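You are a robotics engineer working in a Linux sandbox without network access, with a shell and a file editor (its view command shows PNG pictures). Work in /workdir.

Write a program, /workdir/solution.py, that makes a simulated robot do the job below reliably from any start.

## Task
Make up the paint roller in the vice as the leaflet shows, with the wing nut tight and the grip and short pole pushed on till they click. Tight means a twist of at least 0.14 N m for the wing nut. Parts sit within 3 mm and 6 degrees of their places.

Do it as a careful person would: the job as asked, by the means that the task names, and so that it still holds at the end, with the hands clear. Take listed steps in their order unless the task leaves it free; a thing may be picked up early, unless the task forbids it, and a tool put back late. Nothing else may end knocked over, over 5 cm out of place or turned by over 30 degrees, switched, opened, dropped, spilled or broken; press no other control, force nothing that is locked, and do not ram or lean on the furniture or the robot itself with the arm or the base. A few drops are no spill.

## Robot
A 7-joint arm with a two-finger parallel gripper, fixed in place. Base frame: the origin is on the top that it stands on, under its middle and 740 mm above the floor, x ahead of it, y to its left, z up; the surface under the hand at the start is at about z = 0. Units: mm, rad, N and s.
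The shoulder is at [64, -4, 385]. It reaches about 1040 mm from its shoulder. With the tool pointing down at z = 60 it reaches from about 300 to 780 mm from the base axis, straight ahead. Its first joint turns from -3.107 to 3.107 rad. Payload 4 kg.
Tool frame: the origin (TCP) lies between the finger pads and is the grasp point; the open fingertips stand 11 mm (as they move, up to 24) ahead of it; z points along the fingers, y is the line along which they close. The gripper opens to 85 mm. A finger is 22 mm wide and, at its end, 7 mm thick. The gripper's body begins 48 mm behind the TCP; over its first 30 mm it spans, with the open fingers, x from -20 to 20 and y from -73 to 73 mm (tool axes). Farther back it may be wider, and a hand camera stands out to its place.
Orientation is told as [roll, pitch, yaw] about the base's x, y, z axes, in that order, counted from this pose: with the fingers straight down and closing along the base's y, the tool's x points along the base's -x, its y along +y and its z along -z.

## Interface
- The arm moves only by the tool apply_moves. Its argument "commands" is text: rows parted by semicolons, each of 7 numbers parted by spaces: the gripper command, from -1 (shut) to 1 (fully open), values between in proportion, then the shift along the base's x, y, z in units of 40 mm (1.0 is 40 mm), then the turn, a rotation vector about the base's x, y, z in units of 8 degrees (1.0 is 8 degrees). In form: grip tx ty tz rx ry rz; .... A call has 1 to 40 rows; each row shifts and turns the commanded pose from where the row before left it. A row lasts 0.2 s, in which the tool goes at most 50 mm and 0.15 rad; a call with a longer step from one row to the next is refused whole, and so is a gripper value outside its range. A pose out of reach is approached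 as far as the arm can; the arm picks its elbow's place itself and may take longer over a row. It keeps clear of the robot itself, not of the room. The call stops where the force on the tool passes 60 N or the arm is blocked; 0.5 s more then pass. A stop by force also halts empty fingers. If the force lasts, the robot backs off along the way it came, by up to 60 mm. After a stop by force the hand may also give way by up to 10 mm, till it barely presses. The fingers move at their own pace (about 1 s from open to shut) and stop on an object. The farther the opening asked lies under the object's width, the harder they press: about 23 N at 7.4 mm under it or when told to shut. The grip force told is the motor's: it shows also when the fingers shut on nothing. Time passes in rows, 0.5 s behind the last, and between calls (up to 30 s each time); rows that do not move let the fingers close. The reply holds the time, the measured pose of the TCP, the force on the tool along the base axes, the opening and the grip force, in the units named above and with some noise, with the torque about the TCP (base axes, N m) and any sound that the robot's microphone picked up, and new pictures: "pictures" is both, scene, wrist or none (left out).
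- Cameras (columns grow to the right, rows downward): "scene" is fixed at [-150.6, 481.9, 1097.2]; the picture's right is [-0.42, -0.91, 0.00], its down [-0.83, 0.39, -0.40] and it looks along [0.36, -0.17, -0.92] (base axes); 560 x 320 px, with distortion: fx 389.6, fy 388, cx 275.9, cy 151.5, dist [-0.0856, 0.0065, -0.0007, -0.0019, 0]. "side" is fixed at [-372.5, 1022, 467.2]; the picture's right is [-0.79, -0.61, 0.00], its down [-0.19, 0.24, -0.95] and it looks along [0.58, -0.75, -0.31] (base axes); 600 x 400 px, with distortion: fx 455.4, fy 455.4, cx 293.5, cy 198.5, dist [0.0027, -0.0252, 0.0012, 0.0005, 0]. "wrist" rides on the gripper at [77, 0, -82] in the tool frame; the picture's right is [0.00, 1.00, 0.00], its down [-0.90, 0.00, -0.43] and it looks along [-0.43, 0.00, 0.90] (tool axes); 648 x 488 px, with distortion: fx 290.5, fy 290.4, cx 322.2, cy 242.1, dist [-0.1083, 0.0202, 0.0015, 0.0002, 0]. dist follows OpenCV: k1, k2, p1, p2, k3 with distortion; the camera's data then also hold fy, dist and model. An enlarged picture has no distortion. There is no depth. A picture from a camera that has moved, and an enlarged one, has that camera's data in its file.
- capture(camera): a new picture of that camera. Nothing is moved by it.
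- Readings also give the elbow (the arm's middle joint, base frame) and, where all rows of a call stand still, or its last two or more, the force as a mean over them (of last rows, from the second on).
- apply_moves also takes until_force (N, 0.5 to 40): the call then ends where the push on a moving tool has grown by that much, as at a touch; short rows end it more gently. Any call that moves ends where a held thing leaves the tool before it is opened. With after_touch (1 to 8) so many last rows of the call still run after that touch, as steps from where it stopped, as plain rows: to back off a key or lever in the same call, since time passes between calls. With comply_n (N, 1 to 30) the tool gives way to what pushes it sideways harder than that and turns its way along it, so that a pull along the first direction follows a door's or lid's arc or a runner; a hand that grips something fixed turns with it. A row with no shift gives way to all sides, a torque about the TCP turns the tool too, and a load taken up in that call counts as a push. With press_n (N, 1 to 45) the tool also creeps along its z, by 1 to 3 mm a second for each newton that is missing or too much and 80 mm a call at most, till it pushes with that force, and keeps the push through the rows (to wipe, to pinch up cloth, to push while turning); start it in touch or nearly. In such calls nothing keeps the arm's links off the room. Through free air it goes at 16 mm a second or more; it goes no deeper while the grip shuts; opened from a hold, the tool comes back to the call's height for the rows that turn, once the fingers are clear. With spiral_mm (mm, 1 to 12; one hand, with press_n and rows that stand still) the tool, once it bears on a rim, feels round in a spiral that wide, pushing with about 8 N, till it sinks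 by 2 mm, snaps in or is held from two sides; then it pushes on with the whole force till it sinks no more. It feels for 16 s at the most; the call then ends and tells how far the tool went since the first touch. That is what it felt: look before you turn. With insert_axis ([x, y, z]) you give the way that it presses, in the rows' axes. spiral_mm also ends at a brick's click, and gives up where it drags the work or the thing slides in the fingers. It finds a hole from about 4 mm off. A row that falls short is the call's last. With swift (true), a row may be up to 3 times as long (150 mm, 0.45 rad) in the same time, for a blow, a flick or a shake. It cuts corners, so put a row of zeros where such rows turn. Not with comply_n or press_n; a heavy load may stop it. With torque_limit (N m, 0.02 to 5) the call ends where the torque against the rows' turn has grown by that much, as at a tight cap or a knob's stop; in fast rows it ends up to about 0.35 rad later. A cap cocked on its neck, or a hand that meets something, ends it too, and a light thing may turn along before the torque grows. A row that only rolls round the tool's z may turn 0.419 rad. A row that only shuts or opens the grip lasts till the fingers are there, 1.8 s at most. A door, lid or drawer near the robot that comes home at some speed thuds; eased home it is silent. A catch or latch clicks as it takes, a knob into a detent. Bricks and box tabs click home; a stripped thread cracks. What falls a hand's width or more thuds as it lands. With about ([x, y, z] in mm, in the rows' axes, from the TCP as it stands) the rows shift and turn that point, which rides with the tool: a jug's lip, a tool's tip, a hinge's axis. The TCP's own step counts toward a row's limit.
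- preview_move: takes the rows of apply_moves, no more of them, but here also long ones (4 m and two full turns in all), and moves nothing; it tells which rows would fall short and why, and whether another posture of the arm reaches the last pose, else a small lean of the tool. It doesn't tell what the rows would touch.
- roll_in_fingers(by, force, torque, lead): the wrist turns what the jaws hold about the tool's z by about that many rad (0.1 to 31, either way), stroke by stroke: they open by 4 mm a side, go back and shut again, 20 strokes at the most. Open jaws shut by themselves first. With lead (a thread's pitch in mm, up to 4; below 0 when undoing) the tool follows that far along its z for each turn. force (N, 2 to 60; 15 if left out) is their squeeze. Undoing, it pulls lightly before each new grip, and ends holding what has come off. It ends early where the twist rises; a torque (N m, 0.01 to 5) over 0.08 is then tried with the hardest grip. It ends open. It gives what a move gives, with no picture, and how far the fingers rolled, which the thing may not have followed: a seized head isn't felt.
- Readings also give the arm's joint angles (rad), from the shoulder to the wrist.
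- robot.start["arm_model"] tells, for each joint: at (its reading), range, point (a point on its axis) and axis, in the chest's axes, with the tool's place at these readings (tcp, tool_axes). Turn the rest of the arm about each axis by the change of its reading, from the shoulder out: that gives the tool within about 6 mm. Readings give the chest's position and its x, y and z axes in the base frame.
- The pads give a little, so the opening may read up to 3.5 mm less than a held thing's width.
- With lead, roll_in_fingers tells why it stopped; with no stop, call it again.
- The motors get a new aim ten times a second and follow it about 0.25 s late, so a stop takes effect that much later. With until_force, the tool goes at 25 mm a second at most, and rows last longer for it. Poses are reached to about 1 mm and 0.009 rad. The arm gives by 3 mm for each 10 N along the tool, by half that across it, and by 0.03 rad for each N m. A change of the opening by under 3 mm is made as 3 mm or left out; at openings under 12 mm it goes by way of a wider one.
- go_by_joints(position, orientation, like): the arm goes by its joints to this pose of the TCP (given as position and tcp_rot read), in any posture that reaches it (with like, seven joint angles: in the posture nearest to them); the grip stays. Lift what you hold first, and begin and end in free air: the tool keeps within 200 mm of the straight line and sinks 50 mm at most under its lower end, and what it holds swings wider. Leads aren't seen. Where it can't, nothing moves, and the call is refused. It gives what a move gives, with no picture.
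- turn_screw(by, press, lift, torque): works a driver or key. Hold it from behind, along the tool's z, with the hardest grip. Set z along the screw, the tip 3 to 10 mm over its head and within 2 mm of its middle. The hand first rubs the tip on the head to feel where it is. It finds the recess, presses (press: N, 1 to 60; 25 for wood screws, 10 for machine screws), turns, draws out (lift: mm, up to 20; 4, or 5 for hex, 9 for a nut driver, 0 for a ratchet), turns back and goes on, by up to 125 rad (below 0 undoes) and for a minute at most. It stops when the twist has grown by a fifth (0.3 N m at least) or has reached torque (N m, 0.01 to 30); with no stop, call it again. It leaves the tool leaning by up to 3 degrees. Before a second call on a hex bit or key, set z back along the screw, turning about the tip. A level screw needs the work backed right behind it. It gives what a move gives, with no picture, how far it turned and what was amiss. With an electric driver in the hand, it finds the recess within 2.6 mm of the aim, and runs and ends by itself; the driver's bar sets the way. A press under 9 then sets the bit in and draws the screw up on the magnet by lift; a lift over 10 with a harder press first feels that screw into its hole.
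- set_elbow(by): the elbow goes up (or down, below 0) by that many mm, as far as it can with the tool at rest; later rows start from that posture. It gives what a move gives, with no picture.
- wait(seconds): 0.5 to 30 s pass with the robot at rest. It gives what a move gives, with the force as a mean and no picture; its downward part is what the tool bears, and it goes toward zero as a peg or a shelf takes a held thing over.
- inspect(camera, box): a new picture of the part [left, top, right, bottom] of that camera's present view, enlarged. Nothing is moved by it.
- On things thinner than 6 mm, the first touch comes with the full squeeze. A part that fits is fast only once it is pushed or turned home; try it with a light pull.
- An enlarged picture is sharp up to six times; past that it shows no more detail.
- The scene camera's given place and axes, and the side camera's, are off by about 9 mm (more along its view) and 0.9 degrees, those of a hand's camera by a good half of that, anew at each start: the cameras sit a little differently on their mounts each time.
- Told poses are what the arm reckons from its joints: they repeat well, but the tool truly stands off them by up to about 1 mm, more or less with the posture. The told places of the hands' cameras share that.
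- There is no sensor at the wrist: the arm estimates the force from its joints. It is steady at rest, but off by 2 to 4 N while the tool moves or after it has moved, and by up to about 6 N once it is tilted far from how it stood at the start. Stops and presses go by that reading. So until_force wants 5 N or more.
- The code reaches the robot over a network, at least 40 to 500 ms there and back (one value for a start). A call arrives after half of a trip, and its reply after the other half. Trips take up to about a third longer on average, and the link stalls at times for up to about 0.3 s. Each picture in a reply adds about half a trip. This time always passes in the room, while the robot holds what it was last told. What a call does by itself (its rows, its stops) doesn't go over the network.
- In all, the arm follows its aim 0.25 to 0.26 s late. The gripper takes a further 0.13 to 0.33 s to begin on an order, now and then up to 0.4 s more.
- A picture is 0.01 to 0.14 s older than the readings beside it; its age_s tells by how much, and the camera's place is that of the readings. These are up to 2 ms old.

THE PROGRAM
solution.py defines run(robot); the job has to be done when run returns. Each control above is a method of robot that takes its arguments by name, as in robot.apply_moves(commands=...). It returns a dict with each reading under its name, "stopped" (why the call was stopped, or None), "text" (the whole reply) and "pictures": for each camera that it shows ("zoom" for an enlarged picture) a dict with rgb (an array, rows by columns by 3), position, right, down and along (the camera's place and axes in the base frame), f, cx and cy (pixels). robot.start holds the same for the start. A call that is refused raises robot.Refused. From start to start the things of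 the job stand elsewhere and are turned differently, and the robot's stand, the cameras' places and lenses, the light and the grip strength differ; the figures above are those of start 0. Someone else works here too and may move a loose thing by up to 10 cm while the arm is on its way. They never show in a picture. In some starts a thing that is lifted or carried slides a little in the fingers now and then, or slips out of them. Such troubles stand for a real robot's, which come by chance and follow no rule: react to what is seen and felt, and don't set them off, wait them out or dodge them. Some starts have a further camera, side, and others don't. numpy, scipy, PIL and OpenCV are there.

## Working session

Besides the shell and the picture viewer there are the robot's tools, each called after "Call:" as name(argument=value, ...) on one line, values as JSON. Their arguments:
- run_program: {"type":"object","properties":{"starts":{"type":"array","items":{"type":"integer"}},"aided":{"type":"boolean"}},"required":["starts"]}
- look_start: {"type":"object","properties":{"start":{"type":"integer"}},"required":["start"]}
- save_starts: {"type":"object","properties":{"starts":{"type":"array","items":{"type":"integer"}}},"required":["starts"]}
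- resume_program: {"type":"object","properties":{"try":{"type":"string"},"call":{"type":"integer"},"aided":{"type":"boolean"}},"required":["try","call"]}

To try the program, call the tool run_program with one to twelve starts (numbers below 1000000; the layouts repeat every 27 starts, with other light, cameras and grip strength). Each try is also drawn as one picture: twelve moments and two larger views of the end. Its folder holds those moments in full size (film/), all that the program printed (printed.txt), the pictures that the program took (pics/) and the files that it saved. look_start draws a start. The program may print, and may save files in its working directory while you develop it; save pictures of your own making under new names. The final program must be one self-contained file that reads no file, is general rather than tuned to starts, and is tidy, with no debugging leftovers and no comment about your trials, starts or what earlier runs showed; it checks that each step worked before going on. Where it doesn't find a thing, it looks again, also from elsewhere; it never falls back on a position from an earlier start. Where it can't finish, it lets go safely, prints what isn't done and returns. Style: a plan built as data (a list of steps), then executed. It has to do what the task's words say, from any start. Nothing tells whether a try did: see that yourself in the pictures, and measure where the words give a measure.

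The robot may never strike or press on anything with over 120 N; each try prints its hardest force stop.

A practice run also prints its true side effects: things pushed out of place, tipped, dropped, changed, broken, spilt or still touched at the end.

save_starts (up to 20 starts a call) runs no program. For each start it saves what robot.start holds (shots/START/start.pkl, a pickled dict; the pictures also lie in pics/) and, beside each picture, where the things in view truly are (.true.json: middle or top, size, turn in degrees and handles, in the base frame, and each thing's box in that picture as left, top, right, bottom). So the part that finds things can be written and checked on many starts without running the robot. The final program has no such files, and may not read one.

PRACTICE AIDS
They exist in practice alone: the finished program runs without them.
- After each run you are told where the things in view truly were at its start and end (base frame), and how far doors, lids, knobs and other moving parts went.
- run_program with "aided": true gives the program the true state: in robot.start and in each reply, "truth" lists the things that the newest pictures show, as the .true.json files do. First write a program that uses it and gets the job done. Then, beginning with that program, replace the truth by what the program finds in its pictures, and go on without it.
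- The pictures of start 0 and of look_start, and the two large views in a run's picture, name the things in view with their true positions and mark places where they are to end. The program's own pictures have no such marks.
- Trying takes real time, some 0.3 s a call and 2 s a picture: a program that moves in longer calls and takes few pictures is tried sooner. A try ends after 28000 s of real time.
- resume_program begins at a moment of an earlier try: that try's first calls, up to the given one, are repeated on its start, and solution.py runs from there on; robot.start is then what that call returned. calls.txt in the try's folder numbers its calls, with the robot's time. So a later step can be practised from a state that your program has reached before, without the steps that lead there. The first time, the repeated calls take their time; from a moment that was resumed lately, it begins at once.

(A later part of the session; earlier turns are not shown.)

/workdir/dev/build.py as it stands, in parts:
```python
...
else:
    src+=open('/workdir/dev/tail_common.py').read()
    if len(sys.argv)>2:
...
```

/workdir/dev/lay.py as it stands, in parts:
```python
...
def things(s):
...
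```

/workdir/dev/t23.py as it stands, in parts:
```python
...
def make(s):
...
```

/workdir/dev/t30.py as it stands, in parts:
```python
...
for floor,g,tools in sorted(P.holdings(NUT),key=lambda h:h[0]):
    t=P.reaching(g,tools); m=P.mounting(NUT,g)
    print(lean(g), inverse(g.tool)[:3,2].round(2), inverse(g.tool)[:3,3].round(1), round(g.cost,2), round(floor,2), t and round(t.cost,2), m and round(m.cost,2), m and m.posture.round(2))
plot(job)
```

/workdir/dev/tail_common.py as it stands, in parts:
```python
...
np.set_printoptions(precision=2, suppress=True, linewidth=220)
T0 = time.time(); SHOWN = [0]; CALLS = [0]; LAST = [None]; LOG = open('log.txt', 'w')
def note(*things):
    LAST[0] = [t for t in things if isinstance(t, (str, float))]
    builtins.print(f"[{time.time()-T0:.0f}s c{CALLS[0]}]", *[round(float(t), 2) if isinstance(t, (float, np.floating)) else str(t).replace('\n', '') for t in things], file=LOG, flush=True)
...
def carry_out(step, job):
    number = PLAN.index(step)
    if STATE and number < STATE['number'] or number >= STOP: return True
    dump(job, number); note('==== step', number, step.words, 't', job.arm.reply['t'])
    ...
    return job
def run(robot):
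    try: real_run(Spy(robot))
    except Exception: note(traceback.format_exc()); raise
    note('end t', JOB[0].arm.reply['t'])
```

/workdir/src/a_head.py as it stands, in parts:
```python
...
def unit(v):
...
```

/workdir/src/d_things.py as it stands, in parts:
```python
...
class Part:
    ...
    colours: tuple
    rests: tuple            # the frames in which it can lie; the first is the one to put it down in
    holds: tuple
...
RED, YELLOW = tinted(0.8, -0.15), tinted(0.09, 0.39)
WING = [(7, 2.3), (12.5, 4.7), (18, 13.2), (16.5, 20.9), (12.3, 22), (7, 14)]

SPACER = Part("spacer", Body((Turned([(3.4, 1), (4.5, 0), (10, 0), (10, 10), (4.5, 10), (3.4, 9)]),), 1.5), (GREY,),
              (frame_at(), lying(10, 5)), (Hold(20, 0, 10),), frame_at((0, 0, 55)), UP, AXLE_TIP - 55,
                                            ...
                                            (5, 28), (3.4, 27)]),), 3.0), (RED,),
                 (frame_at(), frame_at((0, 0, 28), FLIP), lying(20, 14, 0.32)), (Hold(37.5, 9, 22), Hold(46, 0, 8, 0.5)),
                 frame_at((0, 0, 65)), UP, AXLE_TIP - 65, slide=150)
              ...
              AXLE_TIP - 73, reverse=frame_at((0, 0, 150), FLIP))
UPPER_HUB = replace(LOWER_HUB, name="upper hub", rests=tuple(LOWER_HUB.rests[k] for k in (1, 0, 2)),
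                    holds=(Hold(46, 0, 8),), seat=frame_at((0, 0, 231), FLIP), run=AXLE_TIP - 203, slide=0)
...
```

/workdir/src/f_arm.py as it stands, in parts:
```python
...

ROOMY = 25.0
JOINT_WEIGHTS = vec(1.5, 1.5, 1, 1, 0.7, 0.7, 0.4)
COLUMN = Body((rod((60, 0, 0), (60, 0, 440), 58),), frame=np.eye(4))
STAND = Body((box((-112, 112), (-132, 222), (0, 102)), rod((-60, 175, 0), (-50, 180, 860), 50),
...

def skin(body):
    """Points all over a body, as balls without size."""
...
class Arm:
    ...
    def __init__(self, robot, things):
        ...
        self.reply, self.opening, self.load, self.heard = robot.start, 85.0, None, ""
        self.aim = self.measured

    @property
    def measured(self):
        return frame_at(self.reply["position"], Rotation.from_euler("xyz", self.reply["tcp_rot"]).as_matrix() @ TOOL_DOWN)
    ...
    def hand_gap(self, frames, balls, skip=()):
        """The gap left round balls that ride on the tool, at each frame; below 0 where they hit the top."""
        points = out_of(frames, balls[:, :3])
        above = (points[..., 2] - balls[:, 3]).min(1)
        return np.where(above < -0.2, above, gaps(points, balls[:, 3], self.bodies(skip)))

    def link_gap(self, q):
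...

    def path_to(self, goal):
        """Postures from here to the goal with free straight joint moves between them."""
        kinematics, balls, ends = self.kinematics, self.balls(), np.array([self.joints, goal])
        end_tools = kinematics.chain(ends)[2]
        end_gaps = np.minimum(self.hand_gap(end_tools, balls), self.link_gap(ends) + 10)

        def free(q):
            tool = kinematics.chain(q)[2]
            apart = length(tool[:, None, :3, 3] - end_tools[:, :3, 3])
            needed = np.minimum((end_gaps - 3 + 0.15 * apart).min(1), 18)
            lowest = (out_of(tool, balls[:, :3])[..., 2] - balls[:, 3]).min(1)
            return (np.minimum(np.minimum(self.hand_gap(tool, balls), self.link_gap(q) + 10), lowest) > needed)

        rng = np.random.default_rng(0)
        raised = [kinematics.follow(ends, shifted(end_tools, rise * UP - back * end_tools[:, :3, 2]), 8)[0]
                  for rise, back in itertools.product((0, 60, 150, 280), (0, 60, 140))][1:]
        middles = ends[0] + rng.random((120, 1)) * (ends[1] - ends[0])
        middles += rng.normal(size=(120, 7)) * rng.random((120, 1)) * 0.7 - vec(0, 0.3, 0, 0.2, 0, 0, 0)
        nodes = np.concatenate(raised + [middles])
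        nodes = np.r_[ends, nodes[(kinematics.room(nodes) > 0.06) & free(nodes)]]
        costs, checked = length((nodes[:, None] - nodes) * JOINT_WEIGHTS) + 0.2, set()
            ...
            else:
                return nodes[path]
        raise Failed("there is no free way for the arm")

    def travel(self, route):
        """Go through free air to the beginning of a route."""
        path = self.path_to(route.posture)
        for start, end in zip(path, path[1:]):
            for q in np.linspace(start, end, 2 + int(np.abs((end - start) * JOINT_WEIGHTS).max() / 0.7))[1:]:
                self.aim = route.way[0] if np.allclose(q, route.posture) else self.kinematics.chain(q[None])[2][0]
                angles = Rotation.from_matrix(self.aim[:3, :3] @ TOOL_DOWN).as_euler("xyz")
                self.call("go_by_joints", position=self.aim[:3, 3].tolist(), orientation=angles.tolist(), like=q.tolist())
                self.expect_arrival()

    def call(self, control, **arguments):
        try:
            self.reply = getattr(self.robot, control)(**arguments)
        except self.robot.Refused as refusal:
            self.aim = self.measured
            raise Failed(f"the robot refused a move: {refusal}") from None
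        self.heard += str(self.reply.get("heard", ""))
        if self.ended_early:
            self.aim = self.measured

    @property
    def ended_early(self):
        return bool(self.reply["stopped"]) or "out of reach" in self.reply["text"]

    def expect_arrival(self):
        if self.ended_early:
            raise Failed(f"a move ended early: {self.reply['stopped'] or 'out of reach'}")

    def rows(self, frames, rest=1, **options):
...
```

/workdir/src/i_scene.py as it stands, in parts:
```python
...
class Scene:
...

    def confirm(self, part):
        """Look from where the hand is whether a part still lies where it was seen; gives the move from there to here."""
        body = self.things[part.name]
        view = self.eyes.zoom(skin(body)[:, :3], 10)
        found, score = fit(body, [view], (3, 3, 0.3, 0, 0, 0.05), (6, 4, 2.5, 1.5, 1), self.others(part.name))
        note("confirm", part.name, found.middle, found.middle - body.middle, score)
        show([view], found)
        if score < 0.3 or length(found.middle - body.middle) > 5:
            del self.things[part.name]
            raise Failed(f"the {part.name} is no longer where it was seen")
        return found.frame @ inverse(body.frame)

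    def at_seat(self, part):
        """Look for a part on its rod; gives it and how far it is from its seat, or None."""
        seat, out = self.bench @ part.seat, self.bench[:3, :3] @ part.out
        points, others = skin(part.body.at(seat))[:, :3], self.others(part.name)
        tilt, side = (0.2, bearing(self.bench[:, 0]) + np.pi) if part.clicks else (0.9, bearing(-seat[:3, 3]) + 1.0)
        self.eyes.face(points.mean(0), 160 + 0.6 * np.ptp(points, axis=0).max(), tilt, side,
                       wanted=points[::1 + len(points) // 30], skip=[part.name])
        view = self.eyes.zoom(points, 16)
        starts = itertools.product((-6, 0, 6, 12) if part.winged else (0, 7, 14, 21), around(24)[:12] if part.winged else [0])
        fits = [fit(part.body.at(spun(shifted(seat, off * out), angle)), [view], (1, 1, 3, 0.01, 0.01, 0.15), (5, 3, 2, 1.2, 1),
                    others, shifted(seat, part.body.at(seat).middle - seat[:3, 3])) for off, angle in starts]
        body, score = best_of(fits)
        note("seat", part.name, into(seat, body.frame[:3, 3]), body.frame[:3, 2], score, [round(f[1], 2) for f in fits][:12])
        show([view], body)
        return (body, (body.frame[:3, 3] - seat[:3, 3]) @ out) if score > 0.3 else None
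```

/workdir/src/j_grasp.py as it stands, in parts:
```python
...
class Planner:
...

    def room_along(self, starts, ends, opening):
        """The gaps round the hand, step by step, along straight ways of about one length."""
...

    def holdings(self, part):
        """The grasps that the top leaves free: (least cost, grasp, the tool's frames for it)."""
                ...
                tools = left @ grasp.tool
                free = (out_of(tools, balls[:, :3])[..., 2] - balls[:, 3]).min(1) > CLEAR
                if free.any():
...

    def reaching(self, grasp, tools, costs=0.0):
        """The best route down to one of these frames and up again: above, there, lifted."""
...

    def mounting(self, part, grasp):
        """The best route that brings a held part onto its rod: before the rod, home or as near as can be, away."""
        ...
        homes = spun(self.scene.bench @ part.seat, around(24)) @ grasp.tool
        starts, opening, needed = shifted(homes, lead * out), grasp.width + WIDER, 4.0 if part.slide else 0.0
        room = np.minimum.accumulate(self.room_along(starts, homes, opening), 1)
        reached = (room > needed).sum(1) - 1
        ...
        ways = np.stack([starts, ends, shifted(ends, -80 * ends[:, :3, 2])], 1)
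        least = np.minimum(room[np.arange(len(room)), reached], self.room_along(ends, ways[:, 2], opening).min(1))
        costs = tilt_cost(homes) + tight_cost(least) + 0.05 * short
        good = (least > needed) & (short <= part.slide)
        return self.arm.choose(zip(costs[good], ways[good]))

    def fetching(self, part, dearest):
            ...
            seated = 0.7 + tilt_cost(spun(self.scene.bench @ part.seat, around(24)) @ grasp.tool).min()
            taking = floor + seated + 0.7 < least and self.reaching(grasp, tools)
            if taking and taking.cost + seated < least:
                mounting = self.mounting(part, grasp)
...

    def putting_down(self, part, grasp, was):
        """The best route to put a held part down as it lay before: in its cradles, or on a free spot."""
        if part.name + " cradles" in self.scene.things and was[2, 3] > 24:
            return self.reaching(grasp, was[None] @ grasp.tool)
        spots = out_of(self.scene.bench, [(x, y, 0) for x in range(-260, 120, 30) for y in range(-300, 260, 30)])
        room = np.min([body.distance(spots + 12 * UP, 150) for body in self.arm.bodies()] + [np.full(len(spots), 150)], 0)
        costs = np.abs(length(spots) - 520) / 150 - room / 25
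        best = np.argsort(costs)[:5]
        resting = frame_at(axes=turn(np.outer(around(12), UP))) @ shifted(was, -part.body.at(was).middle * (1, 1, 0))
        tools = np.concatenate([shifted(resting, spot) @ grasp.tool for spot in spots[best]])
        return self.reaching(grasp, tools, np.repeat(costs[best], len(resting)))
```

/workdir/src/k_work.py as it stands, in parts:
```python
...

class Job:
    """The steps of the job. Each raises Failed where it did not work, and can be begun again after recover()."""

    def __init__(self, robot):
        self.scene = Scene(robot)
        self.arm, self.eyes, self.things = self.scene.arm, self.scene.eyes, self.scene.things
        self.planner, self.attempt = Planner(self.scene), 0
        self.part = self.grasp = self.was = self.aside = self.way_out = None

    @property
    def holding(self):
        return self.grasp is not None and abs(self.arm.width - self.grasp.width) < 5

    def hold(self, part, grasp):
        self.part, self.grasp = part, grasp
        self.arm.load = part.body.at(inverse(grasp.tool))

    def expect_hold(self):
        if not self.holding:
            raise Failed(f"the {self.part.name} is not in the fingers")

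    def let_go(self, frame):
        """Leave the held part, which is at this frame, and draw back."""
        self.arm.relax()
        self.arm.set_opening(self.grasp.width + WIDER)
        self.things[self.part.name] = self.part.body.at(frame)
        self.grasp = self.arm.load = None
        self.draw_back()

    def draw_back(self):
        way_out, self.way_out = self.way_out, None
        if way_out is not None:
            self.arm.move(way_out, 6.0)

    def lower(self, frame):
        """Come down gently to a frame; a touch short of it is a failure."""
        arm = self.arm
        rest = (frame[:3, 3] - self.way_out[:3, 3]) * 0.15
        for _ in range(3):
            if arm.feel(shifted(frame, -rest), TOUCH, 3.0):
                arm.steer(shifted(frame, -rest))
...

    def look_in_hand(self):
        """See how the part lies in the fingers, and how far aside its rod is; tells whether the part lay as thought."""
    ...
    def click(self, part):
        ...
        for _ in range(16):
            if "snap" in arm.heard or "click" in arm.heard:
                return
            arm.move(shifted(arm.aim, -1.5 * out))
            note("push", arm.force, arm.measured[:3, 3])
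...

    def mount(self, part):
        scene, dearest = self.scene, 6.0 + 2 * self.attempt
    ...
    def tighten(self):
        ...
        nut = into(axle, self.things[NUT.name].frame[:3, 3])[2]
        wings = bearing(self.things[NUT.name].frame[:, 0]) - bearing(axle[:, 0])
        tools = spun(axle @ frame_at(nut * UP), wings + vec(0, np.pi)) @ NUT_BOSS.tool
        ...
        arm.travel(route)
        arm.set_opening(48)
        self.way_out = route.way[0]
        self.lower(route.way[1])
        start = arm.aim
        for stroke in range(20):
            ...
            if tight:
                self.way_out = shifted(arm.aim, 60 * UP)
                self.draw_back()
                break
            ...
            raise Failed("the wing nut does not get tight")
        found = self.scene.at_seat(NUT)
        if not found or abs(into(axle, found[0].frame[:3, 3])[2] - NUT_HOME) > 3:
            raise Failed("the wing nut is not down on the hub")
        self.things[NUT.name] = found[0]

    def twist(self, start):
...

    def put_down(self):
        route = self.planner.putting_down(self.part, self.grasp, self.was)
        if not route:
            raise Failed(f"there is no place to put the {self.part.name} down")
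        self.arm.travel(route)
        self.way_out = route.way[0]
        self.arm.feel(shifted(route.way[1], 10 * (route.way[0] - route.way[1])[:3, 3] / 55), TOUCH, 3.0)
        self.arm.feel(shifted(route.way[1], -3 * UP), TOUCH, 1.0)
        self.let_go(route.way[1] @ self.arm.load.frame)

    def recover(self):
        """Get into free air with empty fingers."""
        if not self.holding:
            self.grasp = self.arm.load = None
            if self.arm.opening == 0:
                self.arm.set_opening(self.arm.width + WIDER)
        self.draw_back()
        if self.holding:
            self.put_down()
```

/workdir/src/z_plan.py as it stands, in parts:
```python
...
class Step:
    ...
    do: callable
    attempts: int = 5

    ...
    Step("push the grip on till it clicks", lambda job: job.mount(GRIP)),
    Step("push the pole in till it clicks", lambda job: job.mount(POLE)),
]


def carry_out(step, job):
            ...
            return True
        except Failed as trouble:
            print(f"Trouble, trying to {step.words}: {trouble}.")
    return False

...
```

```bash
cd /workdir && cp -r src dev/src_022 && python3 - <<'EOF'
import re
def sub(f, a, b, n=1):
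    s = open(f).read(); assert s.count(a) >= 1, (f, a); assert n == 0 or s.count(a) == n, (f, a, s.count(a)); open(f, 'w').write(s.replace(a, b))

# ---- arm: high paths, split hops
f = 'src/f_arm.py'
sub(f, 'ROOMY = 25.0\n', 'ROOMY = 25.0\nOVER_LOOSE_THINGS = 165.0\n')
sub(f, '''    def path_to(self, goal):
        """Postures from here to the goal with free straight joint moves between them."""
        kinematics, balls, ends = self.kinematics, self.balls(), np.array([self.joints, goal])
        end_tools = kinematics.chain(ends)[2]
        end_gaps = np.minimum(self.hand_gap(end_tools, balls), self.link_gap(ends) + 10)

        def free(q):
            tool = kinematics.chain(q)[2]
            apart = length(tool[:, None, :3, 3] - end_tools[:, :3, 3])
            needed = np.minimum((end_gaps - 3 + 0.15 * apart).min(1), 18)
            lowest = (out_of(tool, balls[:, :3])[..., 2] - balls[:, 3]).min(1)
            return (np.minimum(np.minimum(self.hand_gap(tool, balls), self.link_gap(q) + 10), lowest) > needed)
''', '''    def path_to(self, goal, height):
        """Postures from here to the goal with free straight joint moves between them, or None.

        Away from its ends the path keeps the hand above this height."""
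        kinematics, balls, ends = self.kinematics, self.balls(), np.array([self.joints, goal])
        end_tools = kinematics.chain(ends)[2]
        end_gaps = np.minimum(self.hand_gap(end_tools, balls), self.link_gap(ends) + 10)

        def free(q):
            tool = kinematics.chain(q)[2]
            apart = tool[:, None, :3, 3] - end_tools[:, :3, 3]
            needed = np.minimum((end_gaps - 3 + 0.15 * length(apart)).min(1), 18)
            floor = np.minimum((lowest(end_tools, balls) - 5 + 0.8 * length(apart[..., :2])).min(1), height)
            return (np.minimum(self.hand_gap(tool, balls), self.link_gap(q) + 10) > needed) & (lowest(tool, balls) > floor)
''')
sub(f, '''                return nodes[path]
        raise Failed("there is no free way for the arm")
''', '''                return nodes[path]
        return None
''')
s = open(f).read()
a = s.index('    def travel(self, route):'); b = s.index('    def call(self, control')
s = s[:a] + '''    def travel(self, route):
        """Go through free air to the beginning of a route."""
        for height in (OVER_LOOSE_THINGS, 18):
            path = self.path_to(route.posture, height)
            if path is not None:
                break
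        else:
            raise Failed("there is no free way for the arm")
        for start, end in zip(path, path[1:]):
            for q in np.linspace(start, end, 2 + int(np.abs((end - start) * JOINT_WEIGHTS).max() / 0.7))[1:]:
                self.hop(q, route.way[0] if np.allclose(q, route.posture) else None)

    def hop(self, q, frame=None, splits=3):
        """Go by the joints to a posture near by; in shorter hops if the robot refuses."""
        frame = self.kinematics.chain(q[None])[2][0] if frame is None else frame
        angles = Rotation.from_matrix(frame[:3, :3] @ TOOL_DOWN).as_euler("xyz")
        try:
            self.aim = frame
            self.call("go_by_joints", position=frame[:3, 3].tolist(), orientation=angles.tolist(), like=q.tolist())
        except Failed:
            note("hop refused", self.joints, q, self.measured[:3, 3], frame[:3, 3])
            if not splits:
                raise
            self.hop((self.joints + q) / 2, None, splits - 1)
            self.hop(q, frame, splits - 1)
        self.expect_arrival()

''' + s[b:]
open(f, 'w').write(s)
sub(f, '''def skin(body):''', '''def lowest(frames, balls):
    """The height of the lowest of the balls, which ride on each of these frames."""
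    return (out_of(frames, balls[:, :3])[..., 2] - balls[:, 3]).min(1)


def skin(body):''')
sub(f, '''        points = out_of(frames, balls[:, :3])
        above = (points[..., 2] - balls[:, 3]).min(1)
        return np.where(above < -0.2, above, gaps(points, balls[:, 3], self.bodies(skip)))
''', '''        above = lowest(frames, balls)
        return np.where(above < -0.2, above, gaps(out_of(frames, balls[:, :3]), balls[:, 3], self.bodies(skip)))
''')

# ---- things
f = 'src/d_things.py'
sub(f, "the frames in which it can lie; the first is the one to put it down in", "the frames in which it can lie, the handiest first")
sub(f, "(frame_at(), frame_at((0, 0, 28), FLIP), lying(20, 14, 0.32))", "(frame_at(), lying(20, 14, 0.32), frame_at((0, 0, 28), FLIP))")
sub(f, "rests=tuple(LOWER_HUB.rests[k] for k in (1, 0, 2))", "rests=LOWER_HUB.rests[::-1]")

# ---- planner
f = 'src/j_grasp.py'
s = open(f).read()
a = s.index('    def room_along('); b = s.index('    def holdings(')
s = s[:a] + '''    def room_along(self, starts, ends, balls, skip=()):
        """The gaps round balls on the tool, step by step, along straight ways of about one length."""
        count = 2 + int(length(ends[0, :3, 3] - starts[0, :3, 3]) / 8)
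        frames = np.linspace(starts, ends, count, axis=1).reshape(-1, 4, 4)
        return self.arm.hand_gap(frames, balls, skip).reshape(-1, count)

''' + s[b:]
a = s.index('    def reaching('); b = s.index('    def mounting(')
s = s[:a] + '''    def reaching(self, part, grasp, tools, costs=0.0):
        """The best route to take a part at one of these frames of the tool: above, near, there, raised, away.

        Between above and near it may step aside, round what hangs over the part."""
        hand, load = hand_balls(grasp.width + WIDER), skin(part.body.at(inverse(grasp.tool)))
        rises = (out_of(tools, load[:, :3])[..., 2].max(1) - lowest(tools, hand) + 4)[:, None]
        sides, off_rod = tools[:, :3, 1], self.scene.way_off_rod(part)
        nears, raised = shifted(tools, rises * unit(UP - sides * sides[:, 2:])), shifted(tools, rises * UP)
        room, costs = self.room_along(nears, tools, hand).min(1), costs + grasp.cost + tilt_cost(tools)
        options, left = [], np.flatnonzero(room > 0)
        for aside in [0 * X] + [30 * heading(angle) for angle in around(8)]:
            if not len(left):
                break
            aboves = shifted(nears[left], 35 * UP + aside)
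            upper = self.room_along(aboves, nears[left], hand).min(1)
            if aside.any():
                upper = np.minimum(upper, self.room_along(aboves, raised[left], load, [part.name]).min(1) - 2)
            leaving = [raised[left], aboves] if off_rod is None else [shifted(tools[left], off_rod)] * 2
            ways = np.stack([aboves, nears[left], tools[left], *leaving], 1)
            dearer = tight_cost(np.minimum(room[left], upper)) + 0.3 * aside.any()
            options += zip((costs[left] + dearer)[upper > 0], ways[upper > 0])
            left = left[upper < np.minimum(room[left], 4)]
        return self.arm.choose(options)

''' + s[b:]
a = s.index('    def putting_down(')
s = s[:a] + '''    def putting_down(self, part, grasp, was):
        """The best route to put a held part down: back in its cradles, or on a free spot, lying as handily as can be."""
        if part.name + " cradles" in self.scene.things and was[2, 3] > 24 and self.scene.way_off_rod(part, was) is None:
            return self.reaching(part, grasp, was[None] @ grasp.tool)
        spots = out_of(self.scene.bench, [(x, y, 0) for x in range(-260, 120, 30) for y in range(-300, 260, 30)]) * (1, 1, 0)
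        room = np.min([body.distance(spots + 12 * UP, 200) for body in self.arm.bodies()] + [np.full(len(spots), 200)], 0)
        costs = np.abs(length(spots) - 520) / 150 - room / 25
        best, ends = np.argsort(costs)[:4], [np.eye(4)] + ([] if part.reverse is None else [part.reverse])
        for rest in part.rests[:1] if part.cradles else part.rests:
            holds = np.concatenate([spun(rest @ end, around(2)) @ grasp.tool for end in ends])
            hold = holds[tilt_cost(holds).argmin()]
            tools = frame_at(spots[best, None], turn(np.outer(around(12), UP))).reshape(-1, 4, 4) @ hold
            route = hold[2, 2] < -0.45 and self.reaching(part, grasp, tools, np.repeat(costs[best], 12))
            if route:
                return route
        return None
'''
open(f, 'w').write(s)
sub(f, "free = (out_of(tools, balls[:, :3])[..., 2] - balls[:, 3]).min(1) > CLEAR", "free = lowest(tools, balls) > CLEAR")
sub(f, '''starts, opening, needed = shifted(homes, lead * out), grasp.width + WIDER, 4.0 if part.slide else 0.0
        room = np.minimum.accumulate(self.room_along(starts, homes, opening), 1)''', '''starts, hand, needed = shifted(homes, lead * out), hand_balls(grasp.width + WIDER), 4.0 if part.slide else 0.0
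        room = np.minimum.accumulate(self.room_along(starts, homes, hand), 1)''')
sub(f, "self.room_along(ends, ways[:, 2], opening)", "self.room_along(ends, ways[:, 2], hand)")
sub(f, "self.reaching(grasp, tools)\n", "self.reaching(part, grasp, tools)\n")
sub(f, '''        return self.arm.choose(zip(costs[good], ways[good]))
''', '''        return self.arm.choose(zip(costs[good], ways[good]))
''')

# ---- scene
f = 'src/i_scene.py'
s = open(f).read()
a = s.index('    def confirm(self, part):')
s = s[:a] + '''    def confirm(self, part):
        """Look from where the hand is whether a part still lies where it was seen.

        Gives the move from there to here, and whether the part has rolled onto one of its wings."""
        body = self.things[part.name]
        view = self.eyes.zoom(skin(body)[:, :3], 10)
        rolls = (0, WING_ROLL, -WING_ROLL) if part.winged and abs(body.frame[2, 2]) < 0.5 else (0,)
        found, score, roll = best_of((*fit(body.at(spun(body.frame, roll)), [view], (3, 3, 0.3, 0, 0, 0.05),
                                           (6, 4, 2.5, 1.5, 1), self.others(part.name)), roll) for roll in rolls)
        note("confirm", part.name, found.middle, found.middle - body.middle, roll, score)
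        show([view], found)
        if score < 0.3 or length(found.middle - body.middle) > 5:
            del self.things[part.name]
            raise Failed(f"the {part.name} is no longer where it was seen")
        return spun(found.frame, -roll) @ inverse(body.frame), roll != 0

    def off_seat(self, part, frame):
        """How far a part at this frame is from its seat: along its rod, and aside."""
        offset = into(self.bench, frame[:3, 3]) - part.seat[:3, 3]
        return offset @ part.out, length(np.cross(offset, part.out))

    def way_off_rod(self, part, frame=None):
        """The shift that takes a part off its rod; None if it is not on it."""
        if frame is None and part.name not in self.things:
            return None
        along, aside = self.off_seat(part, self.things[part.name].frame if frame is None else frame)
        if aside > 18 or not -10 < along < part.run:
            return None
        return self.bench[:3, :3] @ part.out * (part.run + 15 - along)

    def look_at_rod(self, part, attempt):
        """Look for a part on its rod, from another side at each attempt; gives how far it is from its seat."""
        seat, out = self.bench @ part.seat, self.bench[:3, :3] @ part.out
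        offs = (-6, 0, 6, 12) if part.winged else np.arange(0, min(part.run, 45) if attempt else 22, 7)
        points, others = skin(part.body.at(seat))[:, :3], self.others(part.name)
        if part.clicks:
            tilt, side = 0.2 + 0.3 * (attempt % 2), bearing(self.bench[:, 0]) + np.pi * (1 + attempt // 2)
        else:
            tilt, side = 0.9, bearing(-seat[:3, 3]) + 1.0 - 2.0 * attempt
        self.things.setdefault(part.name, part.body.at(seat))
        self.eyes.face(points.mean(0), 160 + 0.6 * np.ptp(points, axis=0).max(), tilt, side,
                       wanted=points[::1 + len(points) // 30], skip=[part.name])
        view = self.eyes.zoom(np.r_[points, points + out * offs[-1] * (attempt > 0)], 16)
        about = shifted(seat, part.body.at(seat).middle - seat[:3, 3])
        body, score = best_of(fit(part.body.at(spun(shifted(seat, off * out), angle)), [view], (1, 1, 3, 0.01, 0.01, 0.15),
                                  (5, 3, 2, 1.2, 1), others, about)
                              for off in offs for angle in around(24)[:12 if part.winged else 1])
        note("seat", part.name, into(seat, body.frame[:3, 3]), body.frame[:3, 2], score)
        show([view], body)
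        if score < 0.33:
            del self.things[part.name]
            return np.inf
        self.things[part.name] = body
        return self.off_seat(part, body.frame)[0]
'''
open(f, 'w').write(s)
sub('src/d_things.py', "(12.3, 22), (7, 14)]\n", "(12.3, 22), (7, 14)]\nWING_ROLL = 0.31\n")

# ---- work
f = 'src/k_work.py'
s = open(f).read()
a = s.index('class Job:'); b = s.index('    def look_in_hand(')
s = s[:a] + '''class Job:
    """The steps of the job. Each raises Failed where it did not work, and can be begun again after recover()."""

    def __init__(self, robot):
        self.scene = Scene(robot)
        self.arm, self.eyes, self.things = self.scene.arm, self.scene.eyes, self.scene.things
        self.planner, self.attempt = Planner(self.scene), 0
        self.part = self.grasp = self.was = self.aside = None
        self.way_out, self.clicked = [], set()

    def hold(self, part, grasp):
        self.part, self.grasp = part, grasp
        self.arm.load = part.body.at(inverse(grasp.tool))

    def expect_hold(self):
        if abs(self.arm.width - self.grasp.width) > 4:
            raise Failed(f"the {self.part.name} is not in the fingers as it was")

    def let_go(self, frame):
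        """Leave the held part, which is at this frame, and draw back."""
        self.arm.relax()
        self.arm.set_opening(max(self.arm.width, self.grasp.width) + WIDER)
        self.things[self.part.name] = self.part.body.at(frame)
        self.grasp = self.arm.load = None
        self.draw_back()

    def draw_back(self):
        """Follow the way out, whose last frame is the nearest, into free air."""
        while self.way_out:
            self.arm.move(self.way_out.pop(), 6.0)

    def lower(self, *frames):
        """Come down gently through these frames; a touch short of one is a failure."""
        arm = self.arm
        for frame in frames:
            self.way_out.append(arm.aim)
            rest = 6 * unit((frame - arm.aim)[:3, 3]) * (frame is frames[-1])
            for _ in range(3):
                if arm.feel(shifted(frame, -rest), TOUCH, 3.0) and rest.any():
                    arm.steer(shifted(frame, -rest))
                    arm.feel(shifted(arm.aim, rest), TOUCH, 1.5)
                if length(arm.measured[:3, 3] - frame[:3, 3]) < 2.5:
                    break
            else:
                raise Failed("something is in the hand's way")

    def level_nut(self, nut, near):
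        """Roll the nut, which lies on one wing, level: with a fingertip on each wing."""
        tip = out_of(near, (-np.clip(80 * near[2, 0], -8, 8), 0, fingertip(22)))
        pressing = shifted(near, out_of(nut, 11 * UP) - tip)
        self.arm.set_opening(22)
        self.lower(near, shifted(pressing, 11 * UP))
        for _ in range(3):
            self.arm.feel(pressing, TOUCH, 1.0)
            note("level", (self.arm.measured - pressing)[:3, 3], self.arm.force)
            if (self.arm.measured - pressing)[2, 3] < 3:
                break
        self.arm.move(shifted(pressing, 8 * UP), 1.5)
        self.draw_back()

    def take(self, part, dearest):
        arm, (grasp, route) = self.arm, self.planner.fetching(part, dearest)
        note("take", part.name, inverse(grasp.tool)[:3, 2:].T, (route.way[0] - route.way[2])[:3, 3], route.cost)
        arm.travel(route)
        for _ in range(3):
            arm.set_opening(grasp.width + WIDER)
            moved, rolled = self.scene.confirm(part)
            above, near, there, raised, away = moved @ route.way
            if not rolled:
                break
            self.level_nut(moved @ self.things[part.name].frame, near)
        else:
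            raise Failed(f"the {part.name} does not stay level")
        arm.move(above)
        self.lower(near, there)
        arm.set_opening(0)
        note("shut", self.arm.width, into(there, self.arm.measured[:3, 3]), self.arm.force)
        if abs(arm.width - grasp.width) > 4:
            arm.set_opening(max(arm.width, grasp.width) + WIDER)
            self.draw_back()
            del self.things[part.name]
            raise Failed(f"the fingers did not shut on the {part.name}")
        del self.things[part.name]
        self.hold(part, grasp)
        self.was, self.way_out = there @ inverse(grasp.tool), [away, raised]
        self.draw_back()
        self.expect_hold()

''' + s[b:]
a = s.index('    def mount(self, part):'); b = s.index('        wings = bearing(')
s = s[:a] + '''    def sits(self, part):
        """Look whether a part is in its place."""
        off = self.scene.look_at_rod(part, self.attempt)
        if abs(off) < 3 and (part in self.clicked or not part.clicks):
            self.scene.mounted.append(part)
        return part in self.scene.mounted

    def mount(self, part):
        """Fetch a part from wherever it is now, and put it in its place."""
        scene, dearest = self.scene, 6.0 + self.attempt
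        if self.part is part and (part.name not in self.things or scene.way_off_rod(part) is not None) and self.sits(part):
            return
        if part.name not in self.things:
            scene.take_stock(scene.look_over(6, turned=0.4 * self.attempt))
        if part.name not in self.things:
            raise Failed(f"the {part.name} is not to be found")
        self.take(part, dearest)
        self.clicked.discard(part)
        start, home, away = self.bring(part, dearest) @ self.grasp.tool
        self.way_out, self.arm.heard = [start], ""
        self.thread(part, home @ self.arm.load.frame)
        if part.clicks:
            self.click(part)
        self.way_out = [away]
        self.let_go(scene.bench @ part.seat)
        if not self.sits(part):
            raise Failed(f"the {part.name} does not sit in its place")

    def tighten(self):
        """Turn the wing nut down by half turns, till it stops."""
        arm, axle = self.arm, self.scene.bench
        if self.attempt and self.scene.look_at_rod(NUT, self.attempt) == np.inf:
            raise Failed("the wing nut does not show on the axle")
        nut = into(axle, self.things[NUT.name].frame[:3, 3])[2]
''' + s[b:]
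a = s.index('    def put_down(self):')
s = s[:a] + '''    def put_down(self):
        route = self.planner.putting_down(self.part, self.grasp, self.was)
        if not route:
            raise Failed(f"there is no place to put the {self.part.name} down")
        above, near, there, raised, _ = route.way
        self.arm.travel(route)
        self.lower(raised)
        for _ in range(2):
            self.arm.feel(shifted(there, -2 * UP), TOUCH, 1.5)
        self.way_out.append(near)
        self.let_go(there @ self.arm.load.frame)

    def recover(self):
        """Get into free air with empty fingers."""
        if self.arm.width < 2:
            self.grasp = self.arm.load = None
        if self.grasp is None and self.arm.opening == 0:
            self.arm.set_opening(self.arm.width + 34)
        self.draw_back()
        if self.grasp:
            self.put_down()

    def withdraw(self):
        """Take the hand well up, clear of everything."""
        self.arm.set_opening(85)
        place = self.arm.robot.start["position"] if self.scene.bench is None else self.scene.bench[:3, 3]
        self.eyes.face(vec(*place[:2], 100), 450, 0.1, bearing(-vec(*place)))
'''
open(f, 'w').write(s)
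sub(f, '''            if "snap" in arm.heard or "click" in arm.heard:
                return
''', '''            if "snap" in arm.heard or "click" in arm.heard:
                return self.clicked.add(part)
''')
sub(f, '''        self.way_out = route.way[0]
        self.lower(route.way[1])
''', '''        self.lower(route.way[1])
''')
sub(f, '''                self.way_out = shifted(arm.aim, 60 * UP)
''', '''                self.way_out = [shifted(arm.aim, 60 * UP)]
''')
sub(f, '''        found = self.scene.at_seat(NUT)
        if not found or abs(into(axle, found[0].frame[:3, 3])[2] - NUT_HOME) > 3:
            raise Failed("the wing nut is not down on the hub")
        self.things[NUT.name] = found[0]
''', '''        if abs(NUT.seat[2, 3] + self.scene.look_at_rod(NUT, self.attempt) - NUT_HOME) > 3:
            raise Failed("the wing nut is not down on the hub")
''')

f = 'src/z_plan.py'
sub(f, '''job.mount(POLE)),
]
''', '''job.mount(POLE)),
]
LAST_STEP = Step("let go and take the hand clear", Job.withdraw, 3)
''')
sub(f, "attempts: int = 5", "attempts: int = 6")
sub(f, '''        except Failed as trouble:
            print(f"Trouble, trying to {step.words}: {trouble}.")
''', '''        except (Failed, ValueError, IndexError, cv2.error) as trouble:
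            note(traceback.format_exc() if not isinstance(trouble, Failed) else "")
            print(f"Trouble, trying to {step.words}: {trouble}.")
''')
s = open(f).read()
a = s.index('def run(robot):')
s = s[:a] + '''def run(robot):
    job = Job(robot)
    left = list(itertools.dropwhile(lambda step: carry_out(step, job), PLAN))
    if not carry_out(LAST_STEP, job):
        left.append(LAST_STEP)
    print("Not done: " + "; ".join(step.words for step in left) + "." if left else "The roller is made up.")
'''
open(f, 'w').write(s)
sub('dev/tail_common.py', "    number = PLAN.index(step)\n", "    number = (PLAN + [LAST_STEP]).index(step)\n")
sub('dev/tail_common.py', "LAST[0] = [t", "NOTED[0] = [t")
sub('dev/tail_common.py', "LAST = [None]", "NOTED = [None]")
s = open('dev/tail_common.py').read().replace('LAST[0]', 'NOTED[0]'); open('dev/tail_common.py', 'w').write(s)
EOF
python3 dev/build.py && sed -i 's/P.reaching(g,tools)/P.reaching(NUT,g,tools)/' dev/t30.py && time python3 dev/t30.py
```

```text
45 [ 1. -0. -0.] [-13.2  -0.   18.5] 1.49 1.49 2.44 2.69 [ 0.5   1.04  0.    2.04  1.33 -1.56 -0.06]
-135 [-1. -0.  0.] [13.2 -0.  18.5] 1.49 1.49 2.21 2.54 [ 0.5   1.04  0.    2.04 -1.81  1.56 -0.05]
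180 [ 0.98 -0.    0.17] [-13.   -0.   18.2] 1.53 1.56 2.5 3.33 [ 0.29  1.23 -0.29  1.97  1.44 -1.48  0.08]
-180 [-0.98  0.    0.17] [13.   0.  18.2] 1.53 1.56 2.26 None None
0 [-0.98  0.   -0.17] [13.   0.  22.8] 1.53 1.56 2.45 2.14 [ 0.49  0.95  0.    1.79 -1.47  1.42 -0.41]
0 [ 0.98 -0.   -0.17] [-13.   -0.   22.8] 1.53 1.56 2.65 2.19 [ 0.49  0.95  0.    1.79 -1.47  1.42  2.73]
180 [ 0.94 -0.    0.34] [-16.4  -0.   16. ] 1.69 1.82 3.23 4.28 [ 0.34  1.36 -0.27  1.88  1.45 -1.67  0.13]
-180 [-0.94  0.    0.34] [16.4  0.  16. ] 1.69 1.82 2.75 None None
0 [ 0.94 -0.   -0.34] [-8.4  0.  25. ] 1.69 1.82 3.3 1.68 [ 0.51  0.84  0.    1.8  -1.39  1.27  2.61]
0 [-0.94 -0.   -0.34] [ 8.4  0.  25. ] 1.69 1.82 3.12 1.79 [ 0.51  0.84  0.    1.8  -1.39  1.27 -0.53]
0 [-0.87 -0.   -0.5 ] [ 5.4  0.  27.1] 1.82 2.09 2.99 1.89 [ 0.57  0.85  0.    1.49 -1.05  1.35 -0.8 ]
180 [ 0.87 -0.    0.5 ] [-17.4  -0.   13.9] 1.82 2.09 3.59 None None
0 [ 0.87 -0.   -0.5 ] [-5.4  0.  27.1] 1.82 2.09 3.04 1.75 [ 0.57  0.85  0.    1.49 -1.05  1.35  2.34]
-180 [-0.87 -0.    0.5 ] [17.4 -0.  13.9] 1.82 2.09 3.05 None None
0 [ 0.77  0.   -0.64] [-4.1 -0.  29. ] 1.88 2.35 4.63 1.01 [ 0.63  0.77  0.    1.49 -0.93  1.25  2.2 ]
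0 [-0.77 -0.   -0.64] [ 4.1  0.  29. ] 1.88 2.35 4.58 1.16 [ 0.63  0.77  0.    1.49 -0.93  1.25 -0.94]
0 [-0.64 -0.   -0.77] [ 0.5 -0.  28.6] 1.9 2.62 None 0.92 [ 0.73  0.82  0.    1.23 -0.67  1.4  -1.03]
0 [-0.5  -0.   -0.87] [-1.4 -0.  28.9] 1.82 2.82 None 0.73 [ 0.8   0.75  0.    1.24 -0.52  1.32 -1.15]
real	0m5.359s
user	0m5.237s
sys	0m0.170s
```

```bash
cd /workdir && python3 - <<'EOF'
def sub(f, a, b):
    s = open(f).read(); assert s.count(a) == 1, (f, a, s.count(a)); open(f, 'w').write(s.replace(a, b))
f='src/k_work.py'
sub(f, "pressing = shifted(near, out_of(nut, 11 * UP) - tip)", "pressing = shifted(near, out_of(nut, 11 * UP) - UP - tip)")
sub(f, "(self.arm.measured - pressing)[2, 3] < 3:", "(self.arm.measured - pressing)[2, 3] < 3.8:")
sub(f, "shifted(pressing, 11 * UP))", "shifted(pressing, 12 * UP))")
sub(f, "        if self.arm.width < 2:\n", "        if self.arm.width < (9 if self.way_out else 2):\n")
EOF
cat > dev/t32.py <<'EOF'
exec(open('dev/t23.py').read().split("if __name__")[0])
def note(*a): pass
def random_scene(seed):
    rng=np.random.default_rng(seed); s=[0,2,4,5,6,7,9,10][seed%8]; sc=make(s)
    small=(SLEEVE,LOWER_HUB,UPPER_HUB,SPACER,NUT)
    for p in small: del sc.things[p.name]
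    for p in small:
        while True:
            xy=out_of(sc.bench,(rng.uniform(-250,200),rng.uniform(-180,280),0))
            if not 330<length(xy)<850: continue
            b=p.body.at(frame_at(xy,turn(rng.uniform(0,6.3)*UP))@p.rests[1 if p is NUT else 0]); pts=skin(b)[:,:3]
            if min(o.distance(pts,60).min() for o in sc.arm.bodies())>20: break
        sc.things[p.name]=b
    return s,sc
def go(arm,route,tag):
    p=arm.path_to(route.posture,OVER_LOOSE_THINGS); low=p is None
    if low: p=arm.path_to(route.posture,18)
    arm.reply=dict(arm.reply,**{'joint angles':route.posture})
    return f'{tag}NOPATH' if p is None else f'{tag}low' if low else ''
if __name__=='__main__':
  for seed in range(int(sys.argv[1]),int(sys.argv[2])):
    s,sc=random_scene(seed); P=Planner(sc); arm=sc.arm; out=[]; t0=time.time()
    for part in (SPACER,LOWER_HUB,SLEEVE,UPPER_HUB,NUT,GRIP,POLE):
        at=into(sc.bench,sc.things[part.name].middle)[:2].round().astype(int).tolist()
        try:
            g,t=P.fetching(part,6); arm.reply=dict(arm.reply,grip_width=85); w=go(arm,t,'t')
            del sc.things[part.name]; arm.load=part.body.at(inverse(g.tool)); arm.reply['grip_width']=g.width
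            m=P.mounting(part,g)
            if m: w+=go(arm,m,'m')
            if w or not m or t.cost>4.5 or m.cost>3.6: out.append(f'{part.name}{at} take {t.cost:.1f} mount {m and round(m.cost,1)} {w}')
        except Failed as e: out.append(f'{part.name}{at} FAILED')
        arm.load=None
        sc.things[part.name]=part.body.at(sc.bench@part.seat); sc.mounted.append(part)
        if m:
            q=m.posture[None]
            for f in [*between(m.way[0],m.way[1],35,.2),*between(m.way[1],m.way[2],35,.2)]: q=arm.kinematics.follow(q,f)[0]
            arm.reply=dict(arm.reply,**{'joint angles':q[0]})
    print(seed,s,f'{time.time()-t0:.0f}s',out,flush=True)
EOF
export OMP_NUM_THREADS=1 OPENBLAS_NUM_THREADS=1; (timeout 560 python3 dev/t32.py 0 16 > dev/o1.txt 2>&1 & timeout 560 python3 dev/t32.py 16 32 > dev/o2.txt 2>&1; wait); cat dev/o1.txt dev/o2.txt
```

```text
0 0 35s []
1 2 47s ['wing nut[184, 150] take 2.4 mount 4.3 ']
2 4 27s []
3 5 25s []
4 6 24s []
5 7 29s []
6 9 24s []
7 10 24s []
8 0 34s []
9 2 19s ['spacer[192, 181] take 3.6 mount 5.6 ']
10 4 27s []
11 5 23s []
12 6 32s []
13 7 26s []
14 9 56s ['spacer[-42, 230] take 3.2 mount 0.8 tNOPATH']
15 10 20s []
16 0 34s []
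17 2 37s ['wing nut[162, 192] take 2.3 mount 4.2 ']
18 4 37s []
19 5 28s []
20 6 28s ['wing nut[25, 76] take 2.6 mount None ']
21 7 31s []
22 9 40s []
23 10 26s []
24 0 30s []
25 2 23s []
26 4 33s []
27 5 25s []
28 6 31s []
29 7 26s []
30 9 19s []
31 10 24s []
```

```bash
cd /workdir && cat > dev/t33.py <<'EOF'
exec(open('dev/t32.py').read().split("if __name__=='__main__':\n  for seed")[0])
s,sc=random_scene(14); P=Planner(sc); arm=sc.arm
g,t=P.fetching(SPACER,6); print(arm.joints,t.posture,t.way[:,:3,3],t.way[0][:3,2])
for w in (85,32):
    arm.reply=dict(arm.reply,grip_width=w); ends=np.array([arm.joints,t.posture]); T=arm.kinematics.chain(ends)[2]
    print(arm.hand_gap(T,arm.balls()),arm.link_gap(ends))
    q=np.linspace(*ends,12); print(arm.hand_gap(arm.kinematics.chain(q)[2],arm.balls()),arm.link_gap(q))
    print(arm.path_to(t.posture,165))
print(sc.bench[:3,3])
EOF
python3 dev/t33.py
```

```text
[ 2.2 -0.7  1.4  1.6  0.7  1.6  2.4] [1.5 1.1 0.  1.4 0.6 1.2 0.6] [[262.2 435.9  74.2]
 [262.2 435.9  39.2]
 [262.2 435.9  27. ]
 [262.2 435.9  39.2]
 [262.2 435.9  74.2]] [ 0.5 -0.4 -0.8]
[25.  14.6] [25.  24.1]
[25.  25.  25.  25.  25.  25.  25.  25.  25.  25.  25.  14.6] [ 25.   25.   25.   25.   18.4 -37.5 -50.1 -25.6 -12.8  -0.4  11.1  24.1]
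None
[25.  14.6] [25.  24.1]
[25.  25.  25.  25.  25.  25.  25.  25.  25.  25.  25.  14.6] [ 25.   25.   25.   25.   18.4 -37.5 -50.1 -25.6 -12.8  -0.4  11.1  24.1]
None
[310.  200.5   0. ]
```

```bash
cd /workdir && python3 - <<'EOF'
def sub(f, a, b):
    s = open(f).read(); assert s.count(a) == 1, (f, a, s.count(a)); open(f, 'w').write(s.replace(a, b))
f='src/f_arm.py'
sub(f, '''        rng = np.random.default_rng(0)
''', '')
sub(f, '''        middles = ends[0] + rng.random((120, 1)) * (ends[1] - ends[0])
        middles += rng.normal(size=(120, 7)) * rng.random((120, 1)) * 0.7 - vec(0, 0.3, 0, 0.2, 0, 0, 0)
        nodes = np.concatenate(raised + [middles])
''', '''        upright = [np.linspace(*ends, 5) * vec(1, 0, 1, 0, 1, 1, 1) + vec(0, lean, 0, bend, 0, 0, 0)
                   for lean, bend in itertools.product((0.05, 0.4), (0.7, 1.3))]
        middles = ends[0] + self.chance.random((120, 1)) * (ends[1] - ends[0])
        middles += self.chance.normal(size=(120, 7)) * self.chance.random((120, 1)) * 0.7 - vec(0, 0.3, 0, 0.2, 0, 0, 0)
        nodes = np.concatenate(raised + upright + [middles])
''')
sub(f, "        self.aim = self.measured\n\n    @property\n    def measured", "        self.aim, self.chance = self.measured, np.random.default_rng(0)\n\n    @property\n    def measured")
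sub(f, "for height in (OVER_LOOSE_THINGS, 18):", "for height in (OVER_LOOSE_THINGS, 18, 18):")
f='src/k_work.py'
sub(f, '''        arm.travel(route)
        for _ in range(3):
            arm.set_opening(grasp.width + WIDER)
            moved, rolled = self.scene.confirm(part)
            above, near, there, raised, away = moved @ route.way
            if not rolled:
                break
            self.level_nut(moved @ self.things[part.name].frame, near)
''', '''        arm.set_opening(grasp.width + WIDER)
        arm.travel(route)
        for _ in range(3):
            arm.rows([], 2)
            moved, rolled = self.scene.confirm(part)
            above, near, there, raised, away = moved @ route.way
            if not rolled:
                break
            self.level_nut(moved @ self.things[part.name].frame, near)
            arm.set_opening(grasp.width + WIDER)
''')
sub(f, '''        arm.travel(route)
        arm.set_opening(48)
        self.lower(''', '''        arm.set_opening(48)
        arm.travel(route)
        self.lower(''')
EOF
python3 dev/t33.py | tail -12; python3 dev/build.py
cat > dev/rep.py <<'EOF'
"""rep.py RUN: a short report of each try of a run"""
import sys,glob,re
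for d in sorted(glob.glob(f'/workdir/runs/{sys.argv[1]}_start*'),key=lambda d:int(d.split('start')[1])):
    L=open(d+'/log.txt').read().splitlines(); out=[]; last=lambda l:float(re.findall(r'-?[\d.]+',l)[-1])
    ex=[l for l in L if '] examine' in l]; th=[l for l in L if '] thread' in l]
    low=lambda w:min([last(l) for l in L if '] '+w in l] or [9])
    steps=[]; 
    for l in L:
        if '==== step' in l: steps.append(0)
        if '] thread' in l: steps[-1]+=1
    print(d.split('/')[-1],L[-1][:40],'examines',len(ex),'threads',[s for s in steps if s],'min confirm',low('confirm'),'hand',low('in hand'),'seat',low('seat'),'nip',[l.split()[3] for l in L if '] nip' in l][-1:])
    for l in L:
        if re.search(r'Trouble|Not done|refused|Traceback|Error|thud|pop|level|crack|force on the tool passed|blocked',l): print('     ',l[:190])
EOF
```

```text
[ 2.2 -0.7  1.4  1.6  0.7  1.6  2.4] [1.5 1.1 0.  1.4 0.6 1.2 0.6] [[262.2 435.9  74.2]
 [262.2 435.9  39.2]
 [262.2 435.9  27. ]
 [262.2 435.9  39.2]
 [262.2 435.9  74.2]] [ 0.5 -0.4 -0.8]
[25.  14.6] [25.  24.1]
[25.  25.  25.  25.  25.  25.  25.  25.  25.  25.  25.  14.6] [ 25.   25.   25.   25.   18.4 -37.5 -50.1 -25.6 -12.8  -0.4  11.1  24.1]
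None
[25.  14.6] [25.  24.1]
[25.  25.  25.  25.  25.  25.  25.  25.  25.  25.  25.  14.6] [ 25.   25.   25.   25.   18.4 -37.5 -50.1 -25.6 -12.8  -0.4  11.1  24.1]
None
[310.  200.5   0. ]
```

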